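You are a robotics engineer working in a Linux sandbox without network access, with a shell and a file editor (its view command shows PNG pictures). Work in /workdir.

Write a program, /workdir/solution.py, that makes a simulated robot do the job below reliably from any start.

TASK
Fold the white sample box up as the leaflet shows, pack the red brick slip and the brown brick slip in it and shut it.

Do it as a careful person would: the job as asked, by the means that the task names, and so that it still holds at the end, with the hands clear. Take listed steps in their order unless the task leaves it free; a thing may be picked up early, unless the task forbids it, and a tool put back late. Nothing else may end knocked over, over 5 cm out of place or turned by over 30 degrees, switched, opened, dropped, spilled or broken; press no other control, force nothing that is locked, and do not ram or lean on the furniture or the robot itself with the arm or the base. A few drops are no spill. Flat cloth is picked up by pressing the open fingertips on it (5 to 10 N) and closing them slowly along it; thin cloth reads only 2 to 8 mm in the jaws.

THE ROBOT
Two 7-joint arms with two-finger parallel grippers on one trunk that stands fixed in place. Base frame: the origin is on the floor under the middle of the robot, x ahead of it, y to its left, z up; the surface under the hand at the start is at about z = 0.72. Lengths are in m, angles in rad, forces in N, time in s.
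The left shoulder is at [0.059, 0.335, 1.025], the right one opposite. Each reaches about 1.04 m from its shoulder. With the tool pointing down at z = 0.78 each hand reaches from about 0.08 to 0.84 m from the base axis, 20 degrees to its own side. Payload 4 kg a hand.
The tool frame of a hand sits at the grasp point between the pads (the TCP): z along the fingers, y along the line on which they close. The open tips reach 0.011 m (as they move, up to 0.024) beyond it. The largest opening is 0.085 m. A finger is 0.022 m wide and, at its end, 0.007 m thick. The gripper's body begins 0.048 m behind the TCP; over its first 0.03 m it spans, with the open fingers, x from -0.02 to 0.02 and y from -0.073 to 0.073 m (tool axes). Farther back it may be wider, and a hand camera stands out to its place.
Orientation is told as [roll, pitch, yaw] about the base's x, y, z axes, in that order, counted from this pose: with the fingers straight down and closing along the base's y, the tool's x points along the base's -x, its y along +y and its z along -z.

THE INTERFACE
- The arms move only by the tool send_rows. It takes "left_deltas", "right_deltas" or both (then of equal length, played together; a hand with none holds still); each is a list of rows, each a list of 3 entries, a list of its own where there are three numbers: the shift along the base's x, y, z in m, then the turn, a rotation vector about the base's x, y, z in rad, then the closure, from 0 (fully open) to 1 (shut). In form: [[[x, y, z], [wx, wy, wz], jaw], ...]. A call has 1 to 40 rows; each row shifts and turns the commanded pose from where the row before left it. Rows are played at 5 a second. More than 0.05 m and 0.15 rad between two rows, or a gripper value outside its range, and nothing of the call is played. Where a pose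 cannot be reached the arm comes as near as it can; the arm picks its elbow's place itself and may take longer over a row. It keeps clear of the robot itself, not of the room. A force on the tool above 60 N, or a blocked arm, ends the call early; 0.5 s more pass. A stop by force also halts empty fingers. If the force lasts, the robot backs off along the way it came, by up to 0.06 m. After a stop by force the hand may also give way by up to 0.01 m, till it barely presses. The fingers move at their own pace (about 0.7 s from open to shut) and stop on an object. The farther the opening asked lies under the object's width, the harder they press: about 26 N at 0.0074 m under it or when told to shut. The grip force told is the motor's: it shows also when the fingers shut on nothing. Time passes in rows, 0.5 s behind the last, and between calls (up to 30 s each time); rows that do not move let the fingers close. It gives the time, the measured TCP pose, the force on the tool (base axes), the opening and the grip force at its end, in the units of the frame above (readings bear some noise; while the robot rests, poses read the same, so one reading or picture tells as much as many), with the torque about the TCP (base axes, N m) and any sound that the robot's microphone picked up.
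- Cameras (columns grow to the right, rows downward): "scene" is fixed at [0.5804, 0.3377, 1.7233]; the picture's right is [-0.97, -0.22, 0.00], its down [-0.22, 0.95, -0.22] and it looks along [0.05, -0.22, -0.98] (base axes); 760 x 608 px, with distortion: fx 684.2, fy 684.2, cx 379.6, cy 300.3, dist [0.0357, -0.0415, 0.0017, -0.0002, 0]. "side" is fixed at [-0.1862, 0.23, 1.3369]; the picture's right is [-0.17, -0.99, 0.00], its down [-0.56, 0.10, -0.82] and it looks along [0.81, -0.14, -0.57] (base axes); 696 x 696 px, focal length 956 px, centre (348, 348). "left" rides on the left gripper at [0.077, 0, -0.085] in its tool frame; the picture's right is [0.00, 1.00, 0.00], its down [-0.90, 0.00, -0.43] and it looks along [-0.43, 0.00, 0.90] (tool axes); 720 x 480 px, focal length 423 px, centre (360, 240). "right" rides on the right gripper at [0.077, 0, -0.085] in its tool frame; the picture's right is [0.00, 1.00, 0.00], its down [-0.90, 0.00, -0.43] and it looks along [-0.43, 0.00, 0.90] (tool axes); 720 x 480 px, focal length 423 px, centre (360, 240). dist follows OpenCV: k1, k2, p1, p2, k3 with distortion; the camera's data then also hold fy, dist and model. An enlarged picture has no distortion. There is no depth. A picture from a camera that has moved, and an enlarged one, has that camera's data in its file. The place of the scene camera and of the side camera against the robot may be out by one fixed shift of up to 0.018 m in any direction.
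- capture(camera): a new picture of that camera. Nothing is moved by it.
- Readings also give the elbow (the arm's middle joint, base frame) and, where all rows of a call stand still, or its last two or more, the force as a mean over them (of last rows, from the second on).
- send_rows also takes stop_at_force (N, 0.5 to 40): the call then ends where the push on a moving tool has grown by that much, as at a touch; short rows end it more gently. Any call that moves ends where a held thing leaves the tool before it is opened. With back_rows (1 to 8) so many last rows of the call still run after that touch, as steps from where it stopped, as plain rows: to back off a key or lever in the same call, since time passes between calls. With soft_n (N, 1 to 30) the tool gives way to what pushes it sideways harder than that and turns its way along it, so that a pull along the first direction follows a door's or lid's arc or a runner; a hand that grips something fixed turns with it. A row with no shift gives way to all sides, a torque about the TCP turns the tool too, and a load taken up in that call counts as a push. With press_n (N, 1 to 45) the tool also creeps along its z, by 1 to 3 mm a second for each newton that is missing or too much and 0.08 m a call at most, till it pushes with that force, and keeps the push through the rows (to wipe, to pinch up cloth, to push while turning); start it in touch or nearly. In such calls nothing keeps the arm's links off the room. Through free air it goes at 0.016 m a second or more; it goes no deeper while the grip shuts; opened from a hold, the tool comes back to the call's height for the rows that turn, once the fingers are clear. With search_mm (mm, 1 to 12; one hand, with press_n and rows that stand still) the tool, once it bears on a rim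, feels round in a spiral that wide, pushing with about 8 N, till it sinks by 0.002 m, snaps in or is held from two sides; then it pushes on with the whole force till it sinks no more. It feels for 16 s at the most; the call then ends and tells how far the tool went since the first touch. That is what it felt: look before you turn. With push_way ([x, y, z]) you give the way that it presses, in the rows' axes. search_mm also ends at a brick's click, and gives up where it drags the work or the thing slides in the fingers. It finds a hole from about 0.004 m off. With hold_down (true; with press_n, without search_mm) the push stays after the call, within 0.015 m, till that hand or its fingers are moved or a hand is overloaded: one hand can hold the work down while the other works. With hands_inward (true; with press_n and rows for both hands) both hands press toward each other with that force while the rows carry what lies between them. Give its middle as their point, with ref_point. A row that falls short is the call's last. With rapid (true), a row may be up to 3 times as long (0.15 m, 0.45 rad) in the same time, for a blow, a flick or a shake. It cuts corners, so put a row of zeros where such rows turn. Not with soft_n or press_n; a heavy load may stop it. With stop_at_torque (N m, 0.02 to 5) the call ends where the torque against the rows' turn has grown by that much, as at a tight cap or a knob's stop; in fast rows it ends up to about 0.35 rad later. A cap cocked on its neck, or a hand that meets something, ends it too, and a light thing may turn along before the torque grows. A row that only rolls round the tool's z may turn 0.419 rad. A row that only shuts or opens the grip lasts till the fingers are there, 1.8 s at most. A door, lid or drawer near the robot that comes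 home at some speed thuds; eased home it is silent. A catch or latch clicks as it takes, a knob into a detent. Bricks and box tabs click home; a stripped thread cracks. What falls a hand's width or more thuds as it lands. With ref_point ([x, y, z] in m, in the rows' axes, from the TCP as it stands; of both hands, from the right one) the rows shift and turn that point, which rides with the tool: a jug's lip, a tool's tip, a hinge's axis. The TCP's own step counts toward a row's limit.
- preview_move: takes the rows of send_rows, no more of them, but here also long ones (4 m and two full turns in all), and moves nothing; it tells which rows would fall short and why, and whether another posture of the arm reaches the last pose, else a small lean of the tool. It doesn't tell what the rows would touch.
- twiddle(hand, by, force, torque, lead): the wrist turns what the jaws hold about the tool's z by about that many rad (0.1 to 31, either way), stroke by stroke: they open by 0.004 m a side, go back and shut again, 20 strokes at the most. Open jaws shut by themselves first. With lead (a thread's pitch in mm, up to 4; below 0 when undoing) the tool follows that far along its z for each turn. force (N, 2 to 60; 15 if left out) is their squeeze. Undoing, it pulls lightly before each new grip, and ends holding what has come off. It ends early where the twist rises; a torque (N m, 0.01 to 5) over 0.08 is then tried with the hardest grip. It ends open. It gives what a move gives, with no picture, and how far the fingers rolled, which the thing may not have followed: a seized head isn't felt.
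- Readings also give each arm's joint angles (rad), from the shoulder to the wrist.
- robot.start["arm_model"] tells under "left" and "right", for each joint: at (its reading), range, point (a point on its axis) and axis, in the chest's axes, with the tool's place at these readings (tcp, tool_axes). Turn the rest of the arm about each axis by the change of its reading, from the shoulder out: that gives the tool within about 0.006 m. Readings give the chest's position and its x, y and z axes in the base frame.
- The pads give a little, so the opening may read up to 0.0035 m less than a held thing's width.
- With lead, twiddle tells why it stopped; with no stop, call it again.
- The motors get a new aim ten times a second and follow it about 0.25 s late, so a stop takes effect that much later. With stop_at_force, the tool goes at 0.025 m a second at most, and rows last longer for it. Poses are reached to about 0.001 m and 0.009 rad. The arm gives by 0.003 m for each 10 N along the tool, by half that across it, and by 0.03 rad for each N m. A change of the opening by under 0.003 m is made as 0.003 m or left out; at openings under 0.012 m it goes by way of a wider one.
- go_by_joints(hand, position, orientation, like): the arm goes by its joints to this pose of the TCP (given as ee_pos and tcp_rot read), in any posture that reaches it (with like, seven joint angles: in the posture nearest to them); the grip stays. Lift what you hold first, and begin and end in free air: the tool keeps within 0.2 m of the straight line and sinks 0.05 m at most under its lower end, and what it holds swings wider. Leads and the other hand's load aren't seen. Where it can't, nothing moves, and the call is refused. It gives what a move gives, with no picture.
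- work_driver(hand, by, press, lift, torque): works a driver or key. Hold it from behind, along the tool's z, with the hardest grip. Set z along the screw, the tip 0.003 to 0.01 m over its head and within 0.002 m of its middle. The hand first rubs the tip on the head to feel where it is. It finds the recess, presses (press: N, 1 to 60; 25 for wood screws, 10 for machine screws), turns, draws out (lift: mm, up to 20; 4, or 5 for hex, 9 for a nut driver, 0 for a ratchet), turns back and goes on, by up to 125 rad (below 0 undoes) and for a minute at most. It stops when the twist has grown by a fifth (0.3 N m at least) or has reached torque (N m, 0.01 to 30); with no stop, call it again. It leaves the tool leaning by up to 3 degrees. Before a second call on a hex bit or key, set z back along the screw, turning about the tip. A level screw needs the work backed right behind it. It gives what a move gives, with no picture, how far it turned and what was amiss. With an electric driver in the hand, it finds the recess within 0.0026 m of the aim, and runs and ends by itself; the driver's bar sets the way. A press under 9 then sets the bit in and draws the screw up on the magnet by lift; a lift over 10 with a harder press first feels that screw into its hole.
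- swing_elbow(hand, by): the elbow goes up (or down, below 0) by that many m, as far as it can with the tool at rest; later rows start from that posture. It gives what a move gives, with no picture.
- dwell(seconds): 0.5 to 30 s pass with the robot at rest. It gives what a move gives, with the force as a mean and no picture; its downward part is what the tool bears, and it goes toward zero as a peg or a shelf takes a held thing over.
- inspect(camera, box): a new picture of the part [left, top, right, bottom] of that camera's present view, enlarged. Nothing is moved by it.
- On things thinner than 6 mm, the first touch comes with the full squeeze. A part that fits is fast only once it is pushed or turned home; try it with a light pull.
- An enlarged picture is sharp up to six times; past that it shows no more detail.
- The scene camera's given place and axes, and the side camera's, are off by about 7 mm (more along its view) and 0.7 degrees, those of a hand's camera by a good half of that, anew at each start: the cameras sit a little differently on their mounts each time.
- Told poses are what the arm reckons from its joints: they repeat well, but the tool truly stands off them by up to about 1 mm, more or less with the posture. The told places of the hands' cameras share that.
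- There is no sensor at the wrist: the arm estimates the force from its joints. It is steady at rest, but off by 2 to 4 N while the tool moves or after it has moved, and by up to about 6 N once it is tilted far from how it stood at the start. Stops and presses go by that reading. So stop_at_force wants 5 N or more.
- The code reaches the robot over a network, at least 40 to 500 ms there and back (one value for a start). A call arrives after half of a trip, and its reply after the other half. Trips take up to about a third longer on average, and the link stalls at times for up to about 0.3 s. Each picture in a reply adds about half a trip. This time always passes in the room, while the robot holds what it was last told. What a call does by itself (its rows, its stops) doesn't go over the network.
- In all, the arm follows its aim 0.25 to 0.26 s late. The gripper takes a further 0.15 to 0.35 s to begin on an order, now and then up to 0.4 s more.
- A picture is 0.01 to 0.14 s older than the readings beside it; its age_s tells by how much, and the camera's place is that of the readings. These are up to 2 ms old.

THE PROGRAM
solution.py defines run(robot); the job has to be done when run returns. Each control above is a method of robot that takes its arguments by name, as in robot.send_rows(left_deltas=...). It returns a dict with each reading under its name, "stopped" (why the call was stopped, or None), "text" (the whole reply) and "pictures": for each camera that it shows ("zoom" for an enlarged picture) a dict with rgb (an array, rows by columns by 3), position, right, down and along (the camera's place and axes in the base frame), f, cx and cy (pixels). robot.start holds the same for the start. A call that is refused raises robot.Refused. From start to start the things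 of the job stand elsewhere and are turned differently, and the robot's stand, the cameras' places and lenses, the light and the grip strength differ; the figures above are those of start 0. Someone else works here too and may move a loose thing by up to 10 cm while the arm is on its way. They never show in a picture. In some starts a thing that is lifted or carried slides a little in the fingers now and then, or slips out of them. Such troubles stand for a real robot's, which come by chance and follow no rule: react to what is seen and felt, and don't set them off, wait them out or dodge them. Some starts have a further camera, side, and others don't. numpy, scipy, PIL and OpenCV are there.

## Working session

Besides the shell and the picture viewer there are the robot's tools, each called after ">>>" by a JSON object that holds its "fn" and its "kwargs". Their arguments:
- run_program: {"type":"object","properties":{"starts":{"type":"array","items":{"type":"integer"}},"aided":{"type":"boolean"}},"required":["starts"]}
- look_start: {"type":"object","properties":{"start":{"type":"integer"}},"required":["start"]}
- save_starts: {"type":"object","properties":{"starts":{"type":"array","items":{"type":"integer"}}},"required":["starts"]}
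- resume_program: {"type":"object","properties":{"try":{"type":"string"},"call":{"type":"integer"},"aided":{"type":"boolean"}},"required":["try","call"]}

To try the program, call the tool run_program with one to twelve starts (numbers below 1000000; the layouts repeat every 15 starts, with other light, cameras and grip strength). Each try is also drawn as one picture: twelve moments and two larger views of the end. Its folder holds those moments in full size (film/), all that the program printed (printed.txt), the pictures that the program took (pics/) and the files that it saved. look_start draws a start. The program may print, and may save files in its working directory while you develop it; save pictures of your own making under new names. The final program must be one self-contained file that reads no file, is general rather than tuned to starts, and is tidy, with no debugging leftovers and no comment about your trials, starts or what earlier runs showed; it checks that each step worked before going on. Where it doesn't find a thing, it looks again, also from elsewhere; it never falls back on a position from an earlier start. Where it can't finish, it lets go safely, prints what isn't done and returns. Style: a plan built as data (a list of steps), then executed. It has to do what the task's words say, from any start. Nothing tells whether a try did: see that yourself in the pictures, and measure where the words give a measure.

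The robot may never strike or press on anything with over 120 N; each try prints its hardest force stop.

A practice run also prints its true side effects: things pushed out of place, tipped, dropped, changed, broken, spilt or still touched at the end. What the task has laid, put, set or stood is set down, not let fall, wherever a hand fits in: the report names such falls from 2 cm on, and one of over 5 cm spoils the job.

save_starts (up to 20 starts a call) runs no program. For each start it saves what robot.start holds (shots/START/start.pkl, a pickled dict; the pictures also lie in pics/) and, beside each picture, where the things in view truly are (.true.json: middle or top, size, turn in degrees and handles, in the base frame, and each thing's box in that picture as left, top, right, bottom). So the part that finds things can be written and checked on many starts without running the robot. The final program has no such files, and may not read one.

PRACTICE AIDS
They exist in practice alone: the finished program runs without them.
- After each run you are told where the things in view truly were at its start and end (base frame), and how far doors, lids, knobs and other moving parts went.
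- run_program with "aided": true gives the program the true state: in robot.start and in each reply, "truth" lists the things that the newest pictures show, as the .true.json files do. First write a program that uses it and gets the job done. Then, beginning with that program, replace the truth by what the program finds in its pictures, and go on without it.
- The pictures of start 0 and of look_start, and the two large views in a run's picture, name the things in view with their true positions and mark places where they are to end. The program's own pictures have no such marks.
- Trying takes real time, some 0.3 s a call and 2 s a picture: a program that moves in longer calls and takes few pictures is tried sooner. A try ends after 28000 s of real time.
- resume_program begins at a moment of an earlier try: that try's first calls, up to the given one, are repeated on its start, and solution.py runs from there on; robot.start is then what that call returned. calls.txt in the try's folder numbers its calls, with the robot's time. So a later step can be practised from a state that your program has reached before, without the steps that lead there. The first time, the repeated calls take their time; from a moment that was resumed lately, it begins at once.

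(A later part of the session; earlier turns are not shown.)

```bash
cd /workdir; cat dev/model.py dev/plan.py
```

```text
# ---------------------------------------------------------------- the box
# The box's frame: origin on the table under the middle of the floor, y toward the lid, x to the right.
# Each panel: its parent, the way out from its hinge, the hinge's distance that way, its flat outline.

CARD = 3.0
CREASE = 250.0


def mirrored(outline):
    return [(-x, y) for x, y in reversed(outline)]


def symmetric(half):
    return half + mirrored(half)


SIDE = [(81.5, -70.6), (121, -70.6), (121, 70.6), (81.5, 70.6)]
FRONT_EAR = [(84.5, -70.6), (84.5, -119.5), (110, -119.5), (119, -99.5), (119, -70.6)]
BACK_EAR = [(84.5, 70.6), (119, 70.6), (119, 95), (110, 115), (84.5, 115)]
WING = [(77.2, 117), (88, 120), (98, 128), (104.5, 139), (107, 152), (107, 232), (77.2, 243)]
PANELS = {
    "floor": (None, None, None, symmetric([(81.5, -74), (81.5, 74)])),
    "right side": ("floor", (1, 0), 81.5, SIDE),
    "left side": ("floor", (-1, 0), 81.5, mirrored(SIDE)),
    "right front ear": ("right side", (0, -1), 70.6, FRONT_EAR),
    "left front ear": ("left side", (0, -1), 70.6, mirrored(FRONT_EAR)),
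    "right back ear": ("right side", (0, 1), 70.6, BACK_EAR),
    "left back ear": ("left side", (0, 1), 70.6, mirrored(BACK_EAR)),
    "front wall": ("floor", (0, -1), 74.0, symmetric([(83.5, -113.3), (83.5, -74)])),
    "wall top": ("front wall", (0, -1), 113.3, symmetric([(79, -120), (79, -113.3)])),
    "inner wall": ("wall top", (0, -1), 120.0,
                   symmetric([(28, -156.5), (30, -159.5), (59, -159.5), (61, -156.5), (76, -156.5), (79, -120)])),
    "back wall": ("floor", (0, 1), 74.0, symmetric([(81.5, 74), (81.5, 113.2)])),
    "lid": ("back wall", (0, 1), 113.2, symmetric([(77.2, 113.2), (77.2, 251.2)])),
    "right lid wing": ("lid", (1, 0), 77.2, WING),
    "left lid wing": ("lid", (-1, 0), 77.2, mirrored(WING)),
    "lid flap": ("lid", (0, 1), 251.2, symmetric([(71, 251.2), (60, 281)])),
}


def along_outline(outline, spacing):
    """Points spread along a closed outline, and the outward normals there."""
    corners = np.array(outline, float)
    points, normals = [], []
    for a, b in zip(corners, np.roll(corners, -1, 0)):
        count = max(int(np.linalg.norm(b - a) / spacing + 0.5), 1)
        points += [a + (b - a) * (i + 0.5) / count for i in range(count)]
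        normals += [unit(vec(b[1] - a[1], a[0] - b[0]))] * count
    return np.array(points), np.array(normals)


class Box:
    """Where the box lies and how far each panel is folded."""

    def __init__(self, origin, yaw, angles=None):
        self.origin, self.yaw = np.array(origin, float), float(yaw)
        self.angles = dict.fromkeys(PANELS, 0.0)
        self.angles.update(angles or {})

    def copy(self, angles=None):
        return Box(self.origin, self.yaw, {**self.angles, **(angles or {})})

    def way(self, x, y, z=0.0):
        return turn(UP, self.yaw) @ vec(x, y, z)

    def at(self, x, y, z=0.0):
        return self.origin + self.way(x, y, z)

    def local(self, points):
        return (points - self.origin) @ turn(UP, self.yaw)

    def frame(self, name):
        """Rotation and shift that take a panel's flat points (z = 0 in mid-card) into the room."""
        parent, out, distance, _ = PANELS[name]
        if parent is None:
            return turn(UP, self.yaw), self.origin + UP * CARD / 2
        rotation, shift = self.frame(parent)
        hinge = vec(*out, 0) * distance
        fold = turn((out[1], -out[0], 0), self.angles[name])
        return rotation @ fold, shift + rotation @ (hinge - fold @ hinge)

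    def on(self, name, points, height=0.0):
        rotation, shift = self.frame(name)
        return np.asarray(points, float) @ rotation[:, :2].T + rotation[:, 2] * height + shift

    def standing(self):
        """Points along all edges that stand off the table."""
        points = np.vstack([self.on(name, along_outline(panel[3], 14)[0]) for name, panel in PANELS.items()])
        return points[points[:, 2] > self.origin[2] + 8]


# ---------------------------------------------------------------- room for the arms
# Balls that cover a hand, as x, y, z from the TCP and radius; those off the middle in y move with the jaws.

SHOULDERS = {"left": vec(59, 335, 1025), "right": vec(59, -335, 1025)}
UPPER_ARM, FOREARM, WRIST = 421.0, 314.0, 309.5
FINGER_BALLS = [(0, 4, 12, 12), (0, 6, -6, 13), (0, 16, -26, 17), (0, 34, -44, 17), (0, 48, -62, 17)]
BODY_BALLS = [(0, 0, -62, 30), (0, 0, -95, 44), (0, 0, -135, 46), (0, 0, -180, 48), (0, 0, -225, 48), (0, 0, -268, 50),
              (0, 0, -310, 54), (80, 0, -90, 27), (55, 0, -108, 18), (56, 26, -165, 26), (56, -26, -165, 26),
              (-50, 0, -105, 22), (-50, 0, -125, 22)]
BALLS = np.array([(x, s * y, z, r) for x, y, z, r in FINGER_BALLS for s in (1, -1)] + BODY_BALLS, float)
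SPREAD = np.array([s * k for k in (0.5, 0.5, 0.45, 0.28, 0.12) for s in (1, -1)] + [0] * len(BODY_BALLS))
WRIST_BALL = 2 * len(FINGER_BALLS) + 6
RADII = np.r_[BALLS[:, 3], [50] * 4]


def posture(hand, poses):
    """For each pose: the centres of the balls that cover hand and forearm, and the arm's ease there (below 0: none)."""
    axes, tcp = tool_axes(poses), tcp_of(poses)
    along = axes[..., 2]
    wrist = tcp - WRIST * along
    line = wrist - SHOULDERS[hand]
    span = np.linalg.norm(line, axis=-1, keepdims=True)
    ahead = np.clip((span ** 2 + UPPER_ARM ** 2 - FOREARM ** 2) / (2 * span), 0, UPPER_ARM)
    rise = unit(UP - unit(line) * unit(line)[..., 2:])
    elbow = SHOULDERS[hand] + unit(line) * ahead + rise * np.sqrt(UPPER_ARM ** 2 - ahead ** 2)
    forearm = unit(wrist - elbow)
    bend = np.degrees(np.arccos(np.clip((forearm * along).sum(-1), -1, 1)))
    hinge = unit(np.cross(along, forearm))
    roll = np.degrees(np.arctan2((hinge * axes[..., 0]).sum(-1), (hinge * axes[..., 1]).sum(-1)))
    twist = poses[..., 5] - np.degrees(np.arctan2(line[..., 1], line[..., 0]))
    sideways = np.degrees(np.arccos(np.clip((hinge * np.cross(unit(line), rise)).sum(-1), -1, 1)))
    ease = np.min([(712 - span[..., 0]) / 2, span[..., 0] - 330, bend - 10, 106 - bend, 158 - abs(roll),
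                   165 - abs(twist), 100 - sideways], 0)
    local = BALLS[:, :3] + SPREAD[:, None] * vec(0, 1, 0) * poses[..., None, 6:7]
    balls = tcp[..., None, :] + np.einsum("...ij,...kj->...ki", axes, local)
    arm = wrist[..., None, :] + (elbow - wrist)[..., None, :] * vec(0.2, 0.45, 0.7, 1)[:, None]
    return np.concatenate([balls, arm], -2), ease


def distances(a, b):
    """Between all points of a and all of b, over their last but one axes."""
    squares = (a * a).sum(-1)[..., :, None] + (b * b).sum(-1)[..., None, :] - 2 * a @ np.swapaxes(b, -1, -2)
    return np.sqrt(np.maximum(squares, 0))


def room_between(balls, others):
    return (distances(balls, others) - RADII[:, None] - RADII).min((-1, -2))


def room_from(points, balls, skip=0):
    if not len(points):
        return np.full(balls.shape[:-2], 999.0)
    return (distances(balls[..., skip:, :], points).min(-1) - RADII[skip:]).min(-1)


def stances(leans, yaws, gap=0.0):
    """Poses without a place, for all leans and all yaws and their full turns."""
    yaws = [wrap(yaw) + more for yaw in yaws for more in (-360, 0, 360) if abs(wrap(yaw) + more) < 215]
    return np.array([(0, 0, 0, lean[0], lean[1], yaw, gap) for lean in leans for yaw in yaws], float)


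def leans_around(sizes, count=12):
    return [size * heading(a) for size in sizes for a in (np.arange(count) * 360.0 / count if size else [0.0])]
```

```bash
cd /workdir; cat dev/job.py
```

```text
# ---------------------------------------------------------------- the job

HOVER = 12.0
CLEAR = 80.0
ROOM = 20.0
MOST_OFFSET = 33.0


class Failed(Exception):
    """A step did not work out."""


def other(hand):
    return HANDS[hand == "left"]


def lowest(pose):
    return -tip_corners(pose)[:, 2].min()


class Job:
    def __init__(self, robot):
        self.arms = Arms(robot)
        self.box = None

    # -- choosing postures

    def rate(self, hand, poses, edges, skip):
        """Cost of each row of poses for a hand (infinite where it can't be), and the balls that it fills."""
        balls, ease = posture(hand, poses)
        ease = ease.min(1)
        room = np.minimum(self.room_from_things(balls).min(1), room_from(edges, balls, skip).min(1) + 4)
        cost = abs(poses[:, 0, 5] - self.arms.aim[hand][5]) / 200 - np.minimum(ease, 15) / 10 - np.minimum(room, 20) / 10
        return np.where((ease > 0) & (room > 5), cost, np.inf), balls

    def share(self, work, spots, shapes, lean=(0, 0, 0), holds=None, hands=HANDS):
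        """Chooses which hand works and which holds, and how each leans.

        work: rows of poses, any one of which would do the work; spots: where the other hand may press.
        """
        edges = np.vstack([shape.standing() for shape in shapes] + [np.zeros((0, 3))])
        if holds is None:
            holds = stances(leans_around((0, 12, 22, 32, 42)), np.arange(0, 360, 30))
            holds = holds[abs((holds[:, 3:5] * heading(holds[:, 5] + 90)[:, :2]).sum(1)) < 17]
            holds[:, 2] = [lowest(pose) for pose in holds]
        spots = np.reshape(spots, (len(spots), -1, 3))
        holds = np.vstack([holds[:, None] + np.pad(spot, ((0, 0), (0, 4))) for spot in spots])
        best = (np.inf,)
        for hand in hands:
            work_cost, work_balls = self.rate(hand, work, edges, 8)
            work_cost += np.linalg.norm(work[:, 0, 3:5] - lean[:2], axis=1) / 10
            hold_cost, hold_balls = self.rate(other(hand), holds, edges, 0)
            hold_cost += (holds[:, 0, 3:5] ** 2).sum(1) / 700
            usable = np.argsort(hold_cost)[:min(np.isfinite(hold_cost).sum(), 600)]
            for i in np.argsort(work_cost)[:30]:
                if not len(usable) or work_cost[i] + hold_cost[usable[0]] - 4 >= best[0]:
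                    break
                room = room_between(hold_balls[usable], work_balls[i]).min(1)
                apart = (work_balls[i, 0, :, 1] - hold_balls[usable, 0, :, 1]) * (1 if hand == "left" else -1)
                crossed = np.maximum(100 - apart[:, WRIST_BALL], 0) + np.maximum(-apart[:, 0], 0)
                cost = work_cost[i] + hold_cost[usable] - np.minimum(room, 36) / 9 + crossed / 40
                cost[(room < 12) | (apart[:, WRIST_BALL] < 0)] = np.inf
                if cost.min() < best[0]:
                    best = cost.min(), hand, work[i], holds[usable[cost.argmin()]], room[cost.argmin()]
        if len(best) == 1:
            raise Failed("the hands find no room")
        print("  share", best[1], r1(self.box.local(best[2][0, :3])), r1(best[2][0, 3:]), "hold", r1(self.box.local(best[3][0, :3])), r1(best[3][0, 3:]), "room", r1(best[4]))
        return best[1:4]

    def room_along(self, ways, start):
        """The least room that the hands have on their ways, from each other and from things."""
        poses = self.arms.samples(start, ways, 25.0)
        balls, room = {}, 999.0
        for hand in HANDS:
            balls[hand], ease = posture(hand, poses[hand])
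            room = min(room, self.room_from_things(balls[hand]).min() + 10, 3 * (ease.min() - min(ease[0], 0)) + 45)
        return min(room, room_between(*balls.values()).min()), len(poses["left"])

    def travel(self, goals, height=CLEAR, **options):
        """Takes one hand or both up, over and down to their goals by the shortest way that is free."""
        level = self.box.origin[2] + height
        self.arms.settle(*goals)
        now = {hand: self.arms.pose(hand) for hand in HANDS}
        random = np.random.default_rng(0)

        def raised(poses):
            lift = max(level - min(poses[hand][2] for hand in goals), 0)
            return {**now, **{h: shifted(poses[h], UP * np.clip(level + 70 - poses[h][2], 0, lift)) for h in goals}}

        first, last, end = raised(now), raised(goals), {**now, **goals}

        def via(hand, share, swerve):
            pose = first[hand] + (last[hand] - first[hand]) * share
            pose[3:5] *= random.choice([0.0, 1.0])
            return shifted(pose, swerve)

        def detours():
            yield []
            for hand in goals:
                yield [{**first, hand: last[hand]}]
            for count in range(400):
                size, stops = min(60 + 2 * count, 260), 1 + count % 3
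                swerves = {h: size * random.random() * random.uniform((-1, 0, 0), (0.3, 1, 0.7)) * (1, side, 1)
                           for h, side in zip(HANDS, (1, -1))}
                shares = {h: np.sort(np.clip(random.uniform(-0.5, 1.5, stops), 0, 1)) for h in goals}
                yield [{**now, **{h: via(h, shares[h][i], swerves[h]) for h in goals}} for i in range(stops)]

        def room_at(poses):
            return self.room_along({hand: [poses[hand]] for hand in HANDS}, poses)[0]

        best = (np.inf, -1.0, None)
        wanted = min([ROOM] + [room_at(poses) - 2 for poses in (now, first, last, end)])
        for count, stages in enumerate(detours()):
            ways = {h: [stage[h] for stage in [first] + stages + [last, end]] for h in HANDS}
            room, rows = self.room_along(ways, now)
            best = min(best, (rows + 4 * max(wanted - room, 0), room, ways), key=lambda option: option[0])
            if best[1] >= wanted and not 2 < count < 60:
                break
        _, room, ways = best
        if room < 10: print("  travel room", r1(room), "legs", len(ways["left"]))
        if room < min(0, room_at(now) - 2):
            raise Failed("the hands find no free way")
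        if not self.arms.move({hand: ways[hand] for hand in goals}, **options):
            raise Failed("the hands were stopped on their way")

    # -- folding

    def pushing(self, hand, pose, force):
        """What to aim at for the hand to stand at a pose while it pushes with a force."""
        offset = self.arms.give(hand) @ force
        return shifted(pose, offset * min(1, MOST_OFFSET / max(np.linalg.norm(offset), 1)))

    def follow(self, holder):
        """The box goes with the finger that holds it."""
        now = self.arms.pose(holder)[:3]
        self.box.origin[:2] += (now - self.held_at)[:2]
        self.held_at = now

    def edge_stances(self, out):
        """Ways to stand the shut fingers against an edge that faces out."""
        across = np.cross(UP, out)
        facing = np.degrees(np.arctan2(out[1], out[0]))
        return stances([across * a + out for a in range(-27, 28, 3)], (facing, facing + 180))

    def take_hold(self, hand, start, hold, force, then=()):
        """Brings the working hand to its start and presses the box down with the other."""
        holder = other(hand)
        self.travel({hand: start, holder: shifted(hold, HOVER * UP)})
        self.arms.settle(*HANDS)
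        press = [hold, self.pushing(holder, hold, force / 2), self.pushing(holder, hold, force)]
        self.arms.move({holder: press, hand: list(then) or [start] * 3}, step=9)
        self.held_at = hold[:3].copy()
        self.follow(holder)

    def release(self, holder):
        self.follow(holder)
        pose = self.arms.pose(holder)
        self.arms.move({holder: [pose, shifted(pose, HOVER * UP)]}, step=15)

    def raise_flap(self, name, reach, first, along, grip, spots, bends):
        """Lifts a flat flap by its edge and pushes it on through the given bends.

        A bend: where the leading corner of the fingers is (out from the hinge, up) and how it pushes (inward, up).
        """
        box, arms = self.box, self.arms
        _, flat_out, distance, _ = PANELS[name]
        out = box.way(*flat_out)
        root = vec(*flat_out) * distance + vec(*along)
        lead, ground = FINGER_WIDTH / 2, 0.0

        def point(s, z):
            return box.at(*root, z + ground) + out * (s + lead)

        def stroke(s, z, inward=0.0, upward=0.0):
            return self.pushing(hand, placed(stance, point(s, z)), upward * UP - inward * out)

        def by_edge(radius, angle, below, squeeze):
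            c, s = np.cos(np.radians(angle)), np.sin(np.radians(angle))
            bend = CREASE / radius * min(angle / 18, 1)
            return stroke(reach + radius * (c - 1) + 1.5 * s, max(1.5 + radius * s - 1.5 * c - below, 0),
                          squeeze * c + bend * s, bend * c - squeeze * s)

        keys = [(reach + 8, 2), (0, reach - 12), bends[-1][:2]]
        work = self.edge_stances(out)[:, None] + [np.r_[point(s, z), 0, 0, 0, 0] for s, z in keys]
        hand, way, (hold,) = self.share(work, [box.at(*spot, CARD) for spot in spots], [box, box.copy({name: 90})])
        holder, stance = other(hand), way[0]
        lead = -(tip_corners(stance) @ out).min()
        land = placed(stance, point(reach + 7, lowest(stance)))
        self.take_hold(hand, shifted(land, HOVER * UP), hold, grip / 4 * out - 42 * UP,
                       [shifted(land, 4 * UP), land, shifted(land, -4 * UP)])
        ground = arms.pose(hand)[2] - box.origin[2]
        arms.move({hand: [stroke(reach + 1, 0, 2, -4), stroke(reach, 0, grip, -3)]}, step=5)
        self.follow(holder)
        root += vec(*flat_out) * ((arms.pose(hand)[:3] - point(reach, 0)) @ out)
        self.dbg("edge %s" % r1(root), hand)
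        arms.move({hand: [by_edge(first, angle, 0, grip) for angle in (7, 15, 24, 34)]}, step=6)
        self.dbg("lift", hand)
        self.follow(holder)
        below, squeeze = first * np.sin(np.radians(10)), grip * 0.85 * first / reach
        way = [stroke(reach + 7, first / 2), stroke(reach + 7, 2), stroke(reach + 3, 0, 0, -2), stroke(reach, 0, squeeze, -2)]
        for angle in (14, 22, 31, 41, 53, 65, 77, 90):
            slide = max(angle - 41, 0) / 49
            way.append(by_edge(reach, angle, below + (0.3 * min(reach, 55) - below) * slide, squeeze * max(1 - angle / 75, 0)))
        way += [stroke(*bend) for bend in bends]
        if self.slow:
            for w in way[3:]:
                arms.move({hand: way[:4] if w is way[3] else [w]}, step=8)
                self.dbg("bend", hand)
        else:
            arms.move({hand: way + way[-1:]}, step=8)
        self.follow(holder)
        self.dbg("over", hand)
        return hand, stroke

    def fold_flap(self, name, reach, along, grip, spots, end, stiffest=CREASE):
        """Bends a flap so far over that it springs back to stand up."""
        radius = 0.74 * reach

        def bend(angle, share=1.0):
            c, s = np.cos(np.radians(angle)), np.sin(np.radians(angle))
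            push = share * np.interp(angle, (132, 148), (CREASE, stiffest)) / radius
            return radius * c + 1.5 * s, 1.5 + radius * s - 1.5 * c, push * s, push * c

        bends = [bend(angle) for angle in np.linspace(90, end, int((end - 90) / 9) + 1)[1:]]
        hand, stroke = self.raise_flap(name, reach, reach, along, grip, spots, bends)
        back = [stroke(*bend(angle, 0)) for angle in np.linspace(end - 15, 70, 7)]
        self.arms.move({hand: back + [stroke(reach * 0.6, reach + 12)]}, step=8)
        self.release(other(hand))
        self.box.angles[name] = 0.547 * (end - 12)
        self.dbg("done", hand)

    def sweep(self, name, stance, angles):
        """Places for the fingers that hold an ear at these angles."""
        _, flat_out, distance, outline = PANELS[name]
        axes = tool_axes(stance)
        outside = [(i * 11, j * half, -up) for i in (-1, 1) for j in (-1, 1) for half, up in ((7, 0), (14, 6), (19, 25))]
        outside = vec(*outside) @ axes.T
        poses = []
        for angle in angles:
            shape = self.box.copy({name: angle})
            rotation, _ = shape.frame(name)
            root = shape.on(name, (np.sign(outline[0][0]) * 100, flat_out[1] * distance))
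            ahead, normal = rotation[:, 1] * flat_out[1], -rotation[:, 2]
            wanted = (self.box.origin[2] + 11 + lowest(stance), root @ ahead + 24 + 12 * axes[:, 2] @ ahead,
                      root @ normal + CARD / 2 - (outside @ normal).min())
            poses.append(placed(stance, np.linalg.solve([UP, ahead, normal], wanted)))
        return np.array(poses)

    def fold_ear(self, name, end):
        box = self.box
        x, y = np.sign(PANELS[name][3][0][0]), PANELS[name][1][1]
        upright = self.sweep(name, np.zeros(7), (-55, 60, 110, end))
        leans = [box.way(x * a, y * b) for a in (-8, 0, 8) for b in (-8, 0, 8, 16, 24)]
        work = stances(leans, (box.yaw, box.yaw + 180))[:, None] + upright
        spots = [box.at(-x * a, -y * b, CARD) for a, b in ((-15, -10), (0, 0), (25, 20))]
        hand, way, (hold,) = self.share(work, spots, [box, box.copy({name: 90})], box.way(0, 16 * y))
        start = self.sweep(name, way[0], [box.angles[name] - 22])[0]
        self.take_hold(hand, shifted(start, 36 * UP), hold, -38 * UP, [shifted(start, 18 * UP), start, start])
        way = list(self.sweep(name, way[0], np.linspace(box.angles[name] - 10, end, 15)))
        if self.slow:
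            self.dbg("start", hand)
            for i in range(0, 15, 2):
                self.arms.move({hand: way[max(i - 1, 0):i + 1]}, step=12)
                self.dbg("sweep", hand)
        self.arms.move({hand: way[-1:] * 2 if self.slow else way + way[-1:]}, step=9)
        self.dbg("over", hand)
        back = list(self.sweep(name, way[0], np.linspace(end - 20, 60, 6)))
        self.arms.move({hand: back + [shifted(back[-1], 40 * UP)]}, step=12)
        self.release(other(hand))
        box.angles[name] = 0.547 * (end - 12)
        self.dbg("done", hand)

    def front_chain(self, front, top, inner, radius):
        """A point on the back of the inner wall, and the force there that keeps the creases so bent."""
        ways = [self.box.way(0, -np.cos(a), np.sin(a)) for a in np.radians(np.cumsum([front, top, inner]))]
        axis = self.box.way(-1, 0)
        from_inner = radius * ways[2] + CARD / 2 * np.cross(ways[2], axis)
        from_front = 39.3 * ways[0] + 6.7 * ways[1] + from_inner
        moments = [1.2 * CREASE * min(front / 18, 1), 1.13 * CREASE * min(inner / 18, 1), 0]
        force = np.linalg.solve([np.cross(axis, from_front), np.cross(axis, from_inner), axis], moments)
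        return self.box.at(0, -74, CARD / 2) + from_front, force * min(1, 20 / np.linalg.norm(force))

    def raise_front(self):
        box, arms = self.box, self.arms
        out = box.way(0, -1)
        # front wall, wall top, inner wall, how far the fingers end short of the edge, their lean
        lift = [(0, 4, 4, 0, 0), (0, 8, 8, 0, 0), (0, 13, 13, 0, 0), (0, 17, 18, 0, 0)]
        bends = [(0, 5, 6, 7, 0), (0, 11, 12, 7, 2), (0, 17, 19, 7, 6), (2, 17, 29, 7, 10),
                 (4, 17, 39, 7, 12), (6, 17, 51, 7, 13), (7, 17, 65, 8, 13), (7, 17, 80, 9, 12), (7, 17, 95, 9, 9),
                 (5, 17, 110, 9, 6), (3, 16, 125, 9, 3), (2, 15, 140, 9, 3), (1, 15, 152, 9, 3),
                 (2, 15, 120, 9, 0), (2, 12, 90, 9, 0)]

        def poses(stances, front, top, inner, short, lean):
            stances = stances - np.r_[0, 0, 0, lean * out[:2], 0, 0]
            on_face = front + top + inner > 90 + lean
            point, force = self.front_chain(front, top, inner, 36.5 - short * on_face)
            if not on_face:
                point = point - short * turn(box.way(-1, 0), lean) @ UP
            leads = [min(tip_corners(stance), key=lambda corner: corner @ (out + UP / 4)) for stance in stances]
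            stances[:, :3] = point - leads + np.outer(leads @ box.way(1, 0), box.way(1, 0))
            return stances, force

        stances = self.edge_stances(out)
        work = np.stack([poses(stances, *bends[i])[0] for i in (0, 6, -1)], 1)
        spots = [box.at(x, y, CARD) for x in (-15, 0, 15) for y in (40, 58)]
        hand, way, (hold,) = self.share(work, spots, [box, box.copy({"front wall": 90, "inner wall": 90})])
        holder, stance = other(hand), way[0]
        lead = -(tip_corners(stance) @ out).min()
        land = placed(stance, box.at(0, -156.5 - lead - 7, lowest(stance)))
        self.take_hold(hand, shifted(land, HOVER * UP), hold, 5 * out - 42 * UP, [shifted(land, 4 * UP), land, shifted(land, -4 * UP)])
        land[2] = arms.pose(hand)[2]
        edge = shifted(land, -7 * out)
        arms.move({hand: [self.pushing(hand, shifted(edge, out), -2 * out - 4 * UP), self.pushing(hand, edge, -19 * out - 3 * UP)]}, step=5)
        self.follow(holder)
        error = out * ((arms.pose(hand) - edge)[:3] @ out) + UP * (land[2] - lowest(stance) - box.origin[2])
        self.dbg("edge %s" % r1(error), hand)

        def stroke(bend):
            (pose,), force = poses(stance[None], *bend)
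            return self.pushing(hand, shifted(pose, error), force)

        arms.move({hand: [stroke(bend) for bend in lift]}, step=6)
        self.dbg("lift", hand)
        arms.move({hand: [shifted(land, 20 * UP), shifted(land, 2 * UP), shifted(land, -2 * UP - 3 * out)]}, step=8)
        way = [stroke(bend) for bend in bends]
        arms.move({hand: way}, step=7)
        self.dbg("creased", hand)

        def apex(angle, squeeze, upward=0.0):
            c, s = np.cos(np.radians(angle)), np.sin(np.radians(angle))
            bend = CREASE / 40 * min(angle / 18, 1)
            pose = shifted(edge, box.way(0, 82.5 - 47.5 * c, 47.5 * s) + error * vec(1, 1, 0))
            return self.pushing(hand, pose, box.way(0, squeeze * c + bend * s, bend * c - squeeze * s + upward))

        behind = shifted(apex(0, 0), 12 * out)
        arms.move({hand: [shifted(behind, 28 * UP), shifted(behind, 3 * UP), apex(0, -6, -3), apex(0, 20, -3)]}, step=8)
        self.dbg("apex", hand)
        arms.move({hand: [apex(angle, 20) for angle in (7, 15, 24, 34, 42)]}, step=6)
        self.dbg("prised", hand)
        arms.move({hand: [shifted(behind, 35 * UP), shifted(behind, 60 * UP)]}, step=12)
        self.release(holder)
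        box.angles.update({"front wall": 16, "wall top": 6, "inner wall": 77})
        self.dbg("done", hand)

    def roll_front(self):
        box, arms = self.box, self.arms
        # the outer finger's end (y, z), the lean to the front, the gap, the push (inward, up)
        scoop = [(-142, 50, 18, 58, 0, 0), (-128, 8, 18, 58, 0, 0), (-115, 8, 18, 58, 3, 3), (-108, 20, 20, 58, 4, 5),
                 (-98, 29, 25, 58, 6, 4), (-87, 34, 32, 58, 7, 2), (-75, 36, 38, 58, 9, 0)]
        roll = [(-75, 36, 38, 33, 7, -3), (-75, 29, 30, 30, 3, -12), (-75.5, 26, 20, 28, 0, -20), (-75.5, 26, 9, 24, 0, -28),
                (-75.5, 24, 2, 18, 0, -28), (-75.5, 20, 0, 13, 0, -28), (-70.6, 17, 0, 0, 0, -28)]

        def poses(stances, y, z, lean, gap, *_):
            middle = box.way(0, y + gap / 2 * np.cos(np.radians(lean)), z + gap / 2 * np.sin(np.radians(lean)))
            return stances + np.r_[box.origin + middle, box.way(0, -lean)[:2], 0, gap]

        options = np.vstack([stances([box.way(side * x, 0) for x in range(-6, 25, 6)], (box.yaw, box.yaw + 180))
                             + np.r_[box.way(side * 30, 0), 0, 0, 0, 0] for side in (-1, 1)])
        work = np.stack([poses(options, *stage) for stage in (roll[-1], roll[3], scoop[1], scoop[-1])], 1)
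        spots = [[box.at(x * 60, -69, 43), box.at(x * 60, -69, 65)] + [box.at(x * 130, -30, 130)] * 2 for x in (-1, 1)]
        holds = stances([box.way(x, y) for x in range(-35, 36, 7) for y in (0, 6)], box.yaw + np.arange(0, 360, 30))
        holds[:, 2] = [lowest(pose) for pose in holds]
        hand, way, (press, *_) = self.share(work, spots, [], holds=holds)
        spots = [box.at(x, y, CARD) for x in (-15, 0, 15) for y in (25, 45)]
        _, _, (hold,) = self.share(way[None], spots, [box.copy({"front wall": 0, "wall top": 0, "inner wall": 0})], hands=[hand])
        holder, stance = other(hand), way[0] - poses(np.zeros(7), *roll[-1])

        def stroke(stage):
            return self.pushing(hand, poses(stance, *stage), box.way(0, *stage[4:]))

        self.take_hold(hand, stroke(scoop[0]), hold, -38 * UP)
        arms.move({hand: [stroke(stage) for stage in scoop[1:]]}, step=8)
        self.follow(holder)
        self.dbg("scooped", hand)
        arms.move({hand: [stroke(stage) for stage in roll[:3] for _ in range(2)]}, step=3)
        self.dbg("rolled w=%.1f" % arms.width(hand), hand)
        self.release(holder)
        arms.move({hand: [stroke(stage) for stage in roll[3:] for _ in range(2)] + [stroke(roll[-1])] * 4}, step=3)
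        self.dbg("squeezed w=%.1f" % arms.width(hand), hand)
        drift = box.way(0, box.local(arms.pose(hand)[:3])[1] + 69.5)
        box.origin, press = box.origin + drift, shifted(press, drift)
        self.travel({holder: shifted(press, 8 * UP)}, 70)
        arms.clicks = 0
        grip = poses(stance, *roll[-1])
        for force in (28, 36, 44):
            grip[2] = max(arms.pose(hand)[2] - 3, box.origin[2] + 6)
            push = self.pushing(holder, press, box.way(0, force / 4, -force))
            arms.move({holder: [press if force < 30 else push, push, push], hand: [arms.aim[hand]] + [self.pushing(hand, grip, -30 * UP)] * 2}, step=5)
            self.dbg("pressed w=%.1f" % arms.width(hand), holder)
            if arms.clicks >= 2:
                break
        grip = arms.pose(hand)
        opened = gapped(grip, 26 if arms.clicks else 70)
        arms.move({holder: [shifted(press, 15 * UP)] + [shifted(press, 45 * UP)] * 4,
                   hand: [grip] + [opened] * 3 + [shifted(opened, 45 * UP)]}, step=15)
        if not arms.clicks:
            raise Failed("the tabs did not click home")
        box.angles.update({name: 90 for name in PANELS if "lid" not in name and name not in ("floor", "back wall")})
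        self.dbg("done", hand)

    # -- packing

    def choose(self, work, shapes=()):
        """Chooses the hand, and the row of poses, for work that takes one hand."""
        edges = np.vstack([shape.standing() for shape in shapes] + [np.zeros((0, 3))])
        costs = [self.rate(hand, work, edges, 8)[0] + np.linalg.norm(work[..., 3:5], axis=-1).mean(1) / 6
                 + abs(np.diff(work[..., 5])).sum(1) / 200 for hand in HANDS]
        if not np.isfinite(costs).any():
            raise Failed("no hand can get there")
        hand, row = np.unravel_index(np.argmin(costs), np.shape(costs))
        return HANDS[hand], work[row]

    def aside(self, hand):
        """A pose in which an idle hand is out of the way."""
        side = 1 if hand == "left" else -1
        return vec(420, side * 400, self.box.origin[2] + 170, 0, 0, np.clip(self.arms.aim[hand][5], -120, 120), 0)

    def pack(self, centre, yaw, x):
        box, arms = self.box, self.arms
        work = [(np.r_[centre[:2], box.origin[2] + 5 + abs(tilt) / 5, heading(pick)[:2] * tilt, pick, 76],
                 np.r_[box.at(x, 5, CARD + 5 + abs(tilt) / 5), heading(put)[:2] * tilt, put, 0])
                for tilt in (0, -8, 8, -16, 16, -24, 24) for pick in stances([(0, 0)], (yaw, yaw + 180))[:, 5]
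                for put in stances([(0, 0)], (box.yaw + 90, box.yaw - 90))[:, 5]]
        hand, (pick, put) = self.choose(np.array(work))
        print("  pack", hand, r1(pick), r1(put))
        self.travel({hand: shifted(pick, 30 * UP), other(hand): self.aside(other(hand))})
        arms.move({hand: [pick, pick, gapped(pick, 0)]}, step=12)
        self.dbg("gripped w=%.1f" % arms.width(hand), hand)
        self.travel({hand: shifted(put, 50 * UP)}, insist=0)
        self.dbg("above w=%.1f" % arms.width(hand), hand)
        arms.move({hand: [shifted(put, 8 * UP)]}, step=15)
        arms.move({hand: [shifted(put, -8 * UP)]}, step=3, stop_at_force=6)
        self.dbg("down", hand)
        arms.settle(hand)
        free = gapped(arms.aim[hand], 56)
        arms.move({hand: [free] * 3 + [shifted(free, 50 * UP)]}, step=15)
        if x < 0:
            wedge = np.r_[box.at(-x, 5, 10), 0, 0, put[5], 14]
            arms.move({hand: [shifted(wedge, 45 * UP), shifted(wedge, 35 * UP), wedge]
                       + [gapped(wedge, gap) for gap in (30, 40, 48, 54, 59, 59, 50)] + [shifted(gapped(wedge, 50), 45 * UP)]}, step=15)
        self.dbg("done", hand)

    def draw(self, goal):
        """Slides the box to another place by its front wall."""
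        box, arms = self.box, self.arms
        work = [[np.r_[shape.at(0, -70.6, 26), 0, 0, yaw + shape.yaw - box.yaw, 28] for shape in (box, goal)]
                for yaw in stances([(0, 0)], (box.yaw, box.yaw + 180))[:, 5]]
        hand, (grip, end) = self.choose(np.array(work))
        self.travel({hand: shifted(grip, 30 * UP), other(hand): self.aside(other(hand))})
        arms.move({hand: [grip, gapped(grip, 0)]}, step=12)
        self.dbg("gripped w=%.1f" % arms.width(hand), hand)
        arms.move({hand: [gapped(end, 0)] * 3 + [end, shifted(end, 35 * UP)]}, step=12)
        box.origin, box.yaw = goal.origin, goal.yaw
        self.dbg("drawn", hand)
```

```bash
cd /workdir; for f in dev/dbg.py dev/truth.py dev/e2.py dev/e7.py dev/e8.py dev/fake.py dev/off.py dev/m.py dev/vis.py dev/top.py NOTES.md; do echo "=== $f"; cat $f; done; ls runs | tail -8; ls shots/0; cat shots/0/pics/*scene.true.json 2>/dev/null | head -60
```

```text
=== dev/dbg.py

import pickle, atexit
class Spy:
    """dev only: logs every reply, keeps the truth"""
    def __init__(s, robot):
        s.r = robot; s.start = robot.start; s.T = {}; s.log = []; s.Refused = robot.Refused; s.n = 0; s.note(robot.start)
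    def note(s, r):
        for t in r.get('truth') or []: s.T[t['name'].replace('white sample box ', '')] = t
    def __getattr__(s, name):
        def call(**kw):
            r = getattr(s.r, name)(**kw); s.note(r); s.n += 1
            ex = [l for l in r['text'].split('\n') if l and not l.startswith(('left_', 'right_', 'time_s', 'chest', 'stops so far', 'left joints', 'right joints'))]
            if ex and name not in ('capture', 'inspect'): print('  [%d %s]' % (s.n, name), ' | '.join(ex)[:300])
            if r.get('stopped'): print('  STOPPED', r['stopped'])
            return r
        return call
    def ang(s, only=None):
        return ' '.join('%s=%.0f' % (''.join(w[0] for w in k.split()) if k != 'lid' else 'lid', t['now']) for k, t in sorted(s.T.items()) if 'now' in t and abs(t['now']) > 0.7 and (only is None or any(o in k for o in only)))
def r1(a): return np.round(np.asarray(a, float), 1).tolist()
def zoom(robot, p, n=58, cam='side'):
    if not hasattr(zoom, cam): setattr(zoom, cam, robot.start['pictures'][cam] if cam in robot.start['pictures'] else robot.capture(camera=cam)['pictures'][cam])
    c = getattr(zoom, cam)
    d = np.asarray(p) / 1000 - c['position']; u = c['cx'] + c['f'] * (d @ c['right']) / (d @ c['along']); v = c['cy'] + c['f'] * (d @ c['down']) / (d @ c['along'])
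    h, w = c['rgb'].shape[:2]; u = np.clip(u, n, w - n); v = np.clip(v, n, h - n)
    return robot.inspect(camera=cam, box=[int(u - n), int(v - n), int(u + n), int(v + n)])
=== dev/truth.py

ARM = {'left': {'at': [-0.23876, 0.31154, -0.525, 1.51006, 0.15603, 1.36205, 2.84419], 'point': [[0.06, 0.33, -0.1284], [0.0587, 0.3352, 0.0], [0.1199, 0.3567, 0.2003], [0.1809, 0.3658, 0.4015], [0.3742, 0.2999, 0.3593], [0.4732, 0.2693, 0.3374], [0.4731, 0.2688, 0.1699]], 'axis': [[0.0, 0.0, -1.0], [-0.2364, 0.9716, 0.0], [0.2978, 0.0725, 0.9519], [0.2589, 0.9536, -0.1536], [0.9352, -0.2873, -0.207], [0.2933, 0.956, -0.0016], [-0.0002, -0.0017, -1.0]], 'tcp': [0.4731, 0.2686, 0.0279]}, 'right': {'at': [0.05061, 0.60371, -0.59132, 1.39225, 0.34156, 1.24651, 2.47139], 'point': [[0.06, -0.33, -0.1284], [0.0603, -0.3354, 0.0], [0.1799, -0.3357, 0.1732], [0.296, -0.3245, 0.3484], [0.448, -0.197, 0.2842], [0.5268, -0.1347, 0.2506], [0.5269, -0.1347, 0.0831]], 'axis': [[0.0, 0.0, 1.0], [-0.0506, 0.9987, 0.0], [-0.567, -0.0287, -0.8233], [-0.5003, 0.806, 0.3164], [-0.7447, -0.5869, 0.3176], [-0.6193, 0.7851, -0.0012], [-0.0015, 0.0003, 1.0]], 'tcp': [0.5271, -0.1347, -0.0589]}}
def r0(a): return '[' + ','.join('%.0f' % v for v in a).replace('-0,', '0,') + ']'
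def box_truth(robot):
    b = robot.T['white sample box']; return vec(1000 * b['centre'][0], 1000 * b['centre'][1], 720), b['yaw']
class Dev(Job):
    pic = 58; slow = False; quiet = False; only = None
    def __init__(s, robot):
        s.robot = robot = Spy(robot)
        if 'arm_model' not in robot.start: robot.start = {**robot.start, 'arm_model': ARM}
        Job.__init__(s, robot)
        for cam in ('scene', 'side'):
            if 'white sample box' not in robot.T or 'leaflet' not in robot.T: robot.capture(camera=cam)
        s.box = Box(*box_truth(robot)); s.retruth()
        l = robot.T.get('leaflet') or dict(centre=s.box.at(265, 60) / 1000, yaw=s.box.yaw - 90); c = 1000 * vec(*l['centre']); n = heading(l['yaw'] + 90)
        if n @ (s.box.origin - c) < 0: n = -n
        s.leaf = (vec(c[0], c[1], 720) + n * 96.5, n)
    def retruth(s):
        s.box.origin, s.box.yaw = box_truth(s.robot)
        for k, t in s.robot.T.items():
            if k in PANELS: s.box.angles[k] = t['now']
    def room_from_things(s, balls):
        foot, n = s.leaf; d = balls - foot; a = np.radians(25)
        upv = UP * np.cos(a) - n * np.sin(a); nn = n * np.cos(a) + UP * np.sin(a)
        q = np.stack([np.maximum(abs(d @ np.cross(UP, n)) - 210, 0), np.maximum(d @ upv - 295, 0), np.maximum(d @ nn, 0)], -1)
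        return (np.linalg.norm(q, axis=-1) - RADII).min(-1)
    def dbg(s, tag, hand, look=True):
        if s.quiet: return
        A = s.arms; B = turn(UP, s.box.yaw)
        if look and s.pic: zoom(s.robot, A.pose(hand)[:3] * vec(1, 1, 0) + 745 * UP, s.pic)
        print('#%d t=%.0f' % (s.robot.n, A.reply['time_s']), tag, hand[0], r0(s.box.local(A.pose(hand)[:3])), 'F' + r0(A.force(hand) @ B), 'H%.0f' % A.force(other(hand))[2],
              'e%.0f,%.0f,%.0f' % (*s.box.local(box_truth(s.robot)[0])[:2], box_truth(s.robot)[1] - s.box.yaw), s.changed())
    seen = {}
    def changed(s):
        now = dict(w.split('=') for w in s.robot.ang().split()); out = ' '.join(k + '=' + now.get(k, '0') for k in sorted({**s.seen, **now}) if now.get(k) != s.seen.get(k)); s.seen = now
        return out
=== dev/e2.py
def run(robot):
    J = Dev(robot); J.pic = 80
    for name, k, end in (('left side', -1, 163), ('right side', 1, 163)):
        J.fold_flap(name, 39.5, (0, 0), 21, [(-k * x, 0) for x in (0, 25)], end, 950)
    J.retruth()
    for name, end in (('right back ear', 166), ('right front ear', 160), ('left front ear', 160), ('left back ear', 166)):
        J.fold_ear(name, end); J.retruth()
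    J.raise_front()
=== dev/e7.py
def run(robot):
    J = Dev(robot); J.pic = 90
    J.box.angles.update({k: 77 if 'side' in k else 84 for k in PANELS if 'side' in k or 'ear' in k})
    J.roll_front()
    for cam in ('scene', 'side'): J.robot.capture(camera=cam)
    J.retruth()
    for name, x in (('red brick slip', -30), ('brown brick slip', 30)):
        t = J.robot.T[name]; J.pack(1000 * vec(*t['centre']), t['yaw'], x); J.retruth()
    J.draw(Box(J.box.at(20, -140), J.box.yaw))
=== dev/e8.py
def run(robot):
    J = Dev(robot); J.pic = 80
    J.box.angles.update({k: 90 for k in PANELS if 'side' in k or 'ear' in k or k in ('front wall', 'wall top', 'inner wall')})
    for name, reach, along, spots in (('right lid wing', 29.8, (0, 190), [(-x, y) for x in (0, 25) for y in (170, 190)]),
            ('left lid wing', 29.8, (0, 190), [(x, y) for x in (0, 20) for y in (170, 190)]),
            ('lid flap', 29.8, (0, 0), [(0, y) for y in (135, 160)])):
        J.fold_flap(name, reach, along, 25, spots, 180)
=== dev/fake.py
# offline stand-in for the robot: kinematics only, for trying the planner
import pickle, json, glob, numpy as np
from scipy.spatial.transform import Rotation
class Fake:
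    class Refused(Exception): pass
    def __init__(s,n):
        s.start=pickle.load(open('/workdir/shots/%d/start.pkl'%n,'rb')); T=[]
        for f in glob.glob('/workdir/shots/%d/pics/*.true.json'%n): t=json.load(open(f)); T+=t if isinstance(t,list) else t['things']
        s.start['truth']=T; s.r={k:v for k,v in s.start.items() if k!='pictures'}; s.r['stopped']=None; s.r['text']='click, click'
    def capture(s,**k): return s.start
    def send_rows(s,**k):
        s.r=dict(s.r)
        for h in('left','right'):
            for d,w,j in k.get(h+'_deltas',[]):
                assert np.linalg.norm(d)<=0.05 and np.linalg.norm(w)<=0.15,(d,w)
                s.r[h+'_ee_pos']=(np.array(s.r[h+'_ee_pos'])+d).tolist()
                s.r[h+'_tcp_rot']=(Rotation.from_rotvec(w)*Rotation.from_euler('xyz',s.r[h+'_tcp_rot'])).as_euler('xyz').tolist()
        s.r['time_s']+=0.8+0.2*max(len(k.get(h+'_deltas',[])) for h in('left','right'))
        return s.r
=== dev/off.py
import sys,time; sys.path.insert(0,'dev'); sys.path.insert(0,'.'); from fake import Fake
import solution as S
S.Dev.dbg=lambda *a,**k:None; S.Dev.retruth=lambda s:None; S.Dev.pushing=lambda s,h,p,f:p; S.Spy.__getattr__=lambda s,n:getattr(s.r,n)
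if len(sys.argv)>2:
    bt=S.box_truth; S.box_truth=lambda r:(S.Box(*bt(r)).at(*eval(sys.argv[2])),bt(r)[1])
for n in (eval(sys.argv[1]) if len(sys.argv)>1 else range(15)):
    t=time.time(); print(n); f=Fake(n)
    try: S.run(f)
    except S.Failed as e: print('FAILED',e)
    print('  cpu %.1f robot %.0f'%(time.time()-t,f.r['time_s']))
=== dev/m.py
import sys,cv2,numpy as np,glob
# montage: m.py run pattern cols width [indices]
d=sorted(glob.glob('runs/*'))[-1] if sys.argv[1]=='-' else glob.glob('runs/'+sys.argv[1]+'*')[0]
f=sorted(glob.glob(d+'/'+('' if '/' in sys.argv[2] else 'pics/')+sys.argv[2]+'.png')); cols=int(sys.argv[3]); w=int(sys.argv[4])
if len(sys.argv)>5: f=[f[i] for i in eval(sys.argv[5])] if ':' not in sys.argv[5] else eval('f['+sys.argv[5]+']')
ims=[]
for x in f:
    i=cv2.imread(x); i=cv2.resize(i,(w,int(w*i.shape[0]/i.shape[1])),interpolation=cv2.INTER_AREA); cv2.putText(i,x.split('/')[-1][:-4],(3,14),0,0.5,(0,255,0),1); ims.append(i)
h=max(i.shape[0] for i in ims); ims=[np.pad(i,((0,h-i.shape[0]),(0,0),(0,0))) for i in ims]
while len(ims)%cols: ims.append(ims[0]*0)
cv2.imwrite('v/a.png',np.vstack([np.hstack(ims[i:i+cols]) for i in range(0,len(ims),cols)])); print(d,len(f))
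=== dev/vis.py
import numpy as np, cv2, json, glob
def load(path):
    c=json.load(open(path[:-4]+'.json')); c={k:(np.array(v) if isinstance(v,list) else v) for k,v in c.items()}
    c['rgb']=cv2.imread(path)[:,:,::-1]; return c
def project(c,P):
    d=np.asarray(P,float)-c['position']; z=d@c['along']; x=d@c['right']/z; y=d@c['down']/z
    if c.get('dist') is not None:
        k1,k2,p1,p2,k3=c['dist']; r=x*x+y*y; g=1+r*(k1+r*(k2+r*k3))
        x,y=x*g+2*p1*x*y+p2*(r+2*x*x),y*g+p1*(r+2*y*y)+2*p2*x*y
    return np.stack([c['cx']+c['f']*x,c['cy']+c.get('fy',c['f'])*y],-1)
def rect(c,o,a,xr,yr,z,s):
    # image: columns = box y, rows = box x
    X,Y=np.meshgrid(np.arange(xr[0],xr[1],1/s),np.arange(yr[0],yr[1],1/s),indexing='ij')
    P=np.stack([o[0]+(np.cos(a)*X-np.sin(a)*Y)/1000,o[1]+(np.sin(a)*X+np.cos(a)*Y)/1000,0*X+z],-1)
    uv=project(c,P).astype(np.float32)-0.5
    return cv2.remap(np.ascontiguousarray(c['rgb']),uv[...,0],uv[...,1],cv2.INTER_CUBIC)
=== dev/top.py
import sys; sys.path.insert(0,'dev'); from vis import *
ims=[]
for n in range(15):
    c=load(glob.glob('shots/%d/pics/*scene.png'%n)[0]); s=0.4
    X,Y=np.meshgrid(np.arange(1100,100,-1/s),np.arange(600,-400,-1/s),indexing='ij')
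    uv=project(c,np.stack([X,Y,0*X+720],-1)/1000).astype(np.float32)-.5
    im=cv2.remap(np.ascontiguousarray(c['rgb']),uv[...,0],uv[...,1],cv2.INTER_LINEAR)[:,:,::-1].copy()
    for y,col in((335,(255,0,0)),(-335,(0,0,255))): cv2.circle(im,(int((600-y)*s),int((1100-59)*s)),int(700*s),col,1)
    cv2.putText(im,str(n),(5,20),0,0.7,(0,255,0),2); ims.append(im)
cv2.imwrite('v/a.png',np.vstack([np.hstack(ims[i:i+5]) for i in(0,5,10)]))
=== NOTES.md
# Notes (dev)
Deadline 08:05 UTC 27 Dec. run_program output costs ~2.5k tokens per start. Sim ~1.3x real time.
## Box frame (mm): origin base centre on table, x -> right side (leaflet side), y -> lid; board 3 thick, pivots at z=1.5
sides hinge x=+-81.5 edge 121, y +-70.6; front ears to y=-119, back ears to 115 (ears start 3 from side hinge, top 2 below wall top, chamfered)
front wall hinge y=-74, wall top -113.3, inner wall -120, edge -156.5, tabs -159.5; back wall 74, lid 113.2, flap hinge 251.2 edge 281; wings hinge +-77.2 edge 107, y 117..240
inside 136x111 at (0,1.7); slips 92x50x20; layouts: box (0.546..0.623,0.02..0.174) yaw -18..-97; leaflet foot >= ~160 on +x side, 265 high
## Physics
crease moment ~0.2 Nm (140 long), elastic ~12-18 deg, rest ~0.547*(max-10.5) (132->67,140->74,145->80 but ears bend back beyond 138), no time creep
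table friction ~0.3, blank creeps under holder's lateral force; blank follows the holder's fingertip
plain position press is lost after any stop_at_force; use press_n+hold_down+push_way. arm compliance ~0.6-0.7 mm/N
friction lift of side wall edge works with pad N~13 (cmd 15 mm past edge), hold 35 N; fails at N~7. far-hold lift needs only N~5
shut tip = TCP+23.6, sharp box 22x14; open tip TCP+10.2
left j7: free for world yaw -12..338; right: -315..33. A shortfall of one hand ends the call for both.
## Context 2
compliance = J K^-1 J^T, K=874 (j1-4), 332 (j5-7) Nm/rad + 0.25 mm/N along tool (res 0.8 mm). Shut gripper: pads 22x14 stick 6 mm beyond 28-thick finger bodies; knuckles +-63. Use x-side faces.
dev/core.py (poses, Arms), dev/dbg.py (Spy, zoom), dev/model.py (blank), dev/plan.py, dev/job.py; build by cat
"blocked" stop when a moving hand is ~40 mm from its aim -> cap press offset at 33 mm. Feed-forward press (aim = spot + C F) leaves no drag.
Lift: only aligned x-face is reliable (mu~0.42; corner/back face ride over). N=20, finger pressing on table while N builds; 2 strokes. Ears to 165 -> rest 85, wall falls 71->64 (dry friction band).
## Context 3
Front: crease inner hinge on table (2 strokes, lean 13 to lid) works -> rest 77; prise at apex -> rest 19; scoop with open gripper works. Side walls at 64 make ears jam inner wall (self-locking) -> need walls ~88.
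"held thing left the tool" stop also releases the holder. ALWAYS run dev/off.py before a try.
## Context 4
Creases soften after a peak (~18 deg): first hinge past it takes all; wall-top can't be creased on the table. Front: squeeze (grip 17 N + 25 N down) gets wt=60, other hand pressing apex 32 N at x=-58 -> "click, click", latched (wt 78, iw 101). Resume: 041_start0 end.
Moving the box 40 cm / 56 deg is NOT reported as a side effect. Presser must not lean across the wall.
039_start0
040_start0
041_start0
042_start0
043_start0
044_start0
045_start0
046_start0
pics
start.pkl
{"time_s": 0.0, "things": [{"name": "white sample box", "centre": [0.588, 0.101, 0.721], "size": [0.163, 0.148, 0.003], "yaw": -33.0, "tilt": 0, "foot_top_z": [0.72, 0.723], "box": [337, 221, 484, 365]}, {"name": "red brick slip", "centre": [0.321, 0.01, 0.73], "size": [0.092, 0.05, 0.02], "yaw": -124.0, "tilt": 0, "foot_top_z": [0.72, 0.74], "box": [562, 237, 632, 289]}, {"name": "white sample box inside", "top": [0.589, 0.103, 0.723], "size": [0.136, 0.111], "yaw": -33.0}, {"name": "brown brick slip", "centre": [0.49, -0.16, 0.73], "size": [0.092, 0.05, 0.02], "yaw": 125.0, "tilt": 0, "foot_top_z": [0.72, 0.74], "box": [480, 116, 535, 179]}, {"name": "white sample box inner wall", "centre": [0.512, -0.016, 0.721], "handles": [[0.506, -0.025, 0.721]], "moves": "turns", "axis": [-0.84, 0.54, 0.0], "pivot": [0.523, 0.001, 0.721], "now": 0.0, "shut_open": [90.0, 0.0], "box": [430, 189, 518, 274]}, {"name": "white sample box wall top", "centre": [0.525, 0.003, 0.721], "moves": "turns", "axis": [-0.84, 0.54, 0.0], "pivot": [0.527, 0.006, 0.721], "now": 0.0, "shut_open": [90.0, 0.0], "box": [426, 203, 503, 276]}, {"name": "white sample box right front ear", "centre": [0.621, -0.033, 0.721], "handles": [[0.608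, -0.046, 0.721]], "moves": "turns", "axis": [-0.84, 0.54, 0.0], "pivot": [0.635, -0.014, 0.721], "now": 0.0, "shut_open": [90.0, 0.0], "box": [389, 190, 427, 221]}, {"name": "white sample box front wall", "centre": [0.537, 0.022, 0.721], "moves": "turns", "axis": [-0.84, 0.54, 0.0], "pivot": [0.548, 0.039, 0.721], "now": -0.0, "shut_open": [90.0, 0.0], "box": [407, 204, 502, 295]}, {"name": "white sample box left front ear", "centre": [0.452, 0.076, 0.721], "handles": [[0.449, 0.057, 0.721]], "moves": "turns", "axis": [-0.84, 0.54, 0.0], "pivot": [0.464, 0.097, 0.721], "now": 0.0, "shut_open": [90.0, 0.0], "box": [484, 276, 518, 314]}, {"name": "white sample box right side", "centre": [0.673, 0.046, 0.721], "moves": "turns", "axis": [-0.54, -0.84, 0.0], "pivot": [0.656, 0.057, 0.721], "now": 0.0, "shut_open": [90.0, 0.0], "box": [321, 206, 405, 286]}, {"name": "white sample box left back ear", "centre": [0.554, 0.234, 0.721], "handles": [[0.57, 0.243, 0.721]], "moves": "turns", "axis": [0.84, -0.54, 0.0], "pivot": [0.541, 0.216, 0.721], "now": 0.0, "shut_open": [90.0, 0.0], "box": [394, 365, 433, 398]}, {"name": "white sample box left side", "centre": [0.503, 0.156, 0.721], "moves": "turns", "axis": [0.54, 0.84, 0.0], "pivot": [0.52, 0.145, 0.721], "now": 0.0, "shut_open": [90.0, 0.0], "box": [415, 297, 501, 382]}, {"name": "white sample box left lid wing", "centre": [0.612, 0.306, 0.721], "handles": [[0.609, 0.318, 0.721]], "moves": "turns", "axis": [0.54, 0.84, 0.0], "pivot": [0.623, 0.296, 0.721], "now": 0.0, "shut_open": [90.0, 0.0], "box": [328, 384, 393, 455]}, {"name": "white sample box back wall", "centre": [0.639, 0.18, 0.721], "moves": "turns", "axis": [0.84, -0.54, 0.0], "pivot": [0.628, 0.163, 0.721], "now": -0.0, "shut_open": [90.0, 0.0], "box": [318, 287,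 414, 384]}, {"name": "leaflet", "centre": [0.879, -0.05, 0.853], "size": [0.42, 0.193, 0.265], "yaw": -144.0, "tilt": 0, "foot_top_z": [0.72, 0.985], "box": [25, -8, 397, 266]}, {"name": "white sample box lid", "centre": [0.687, 0.254, 0.721], "moves": "turns", "axis": [0.84, -0.54, 0.0], "pivot": [0.65, 0.196, 0.721], "now": 0.0, "shut_open": [90.0, 0.0], "box": [252, 308, 393, 449]}]}
```

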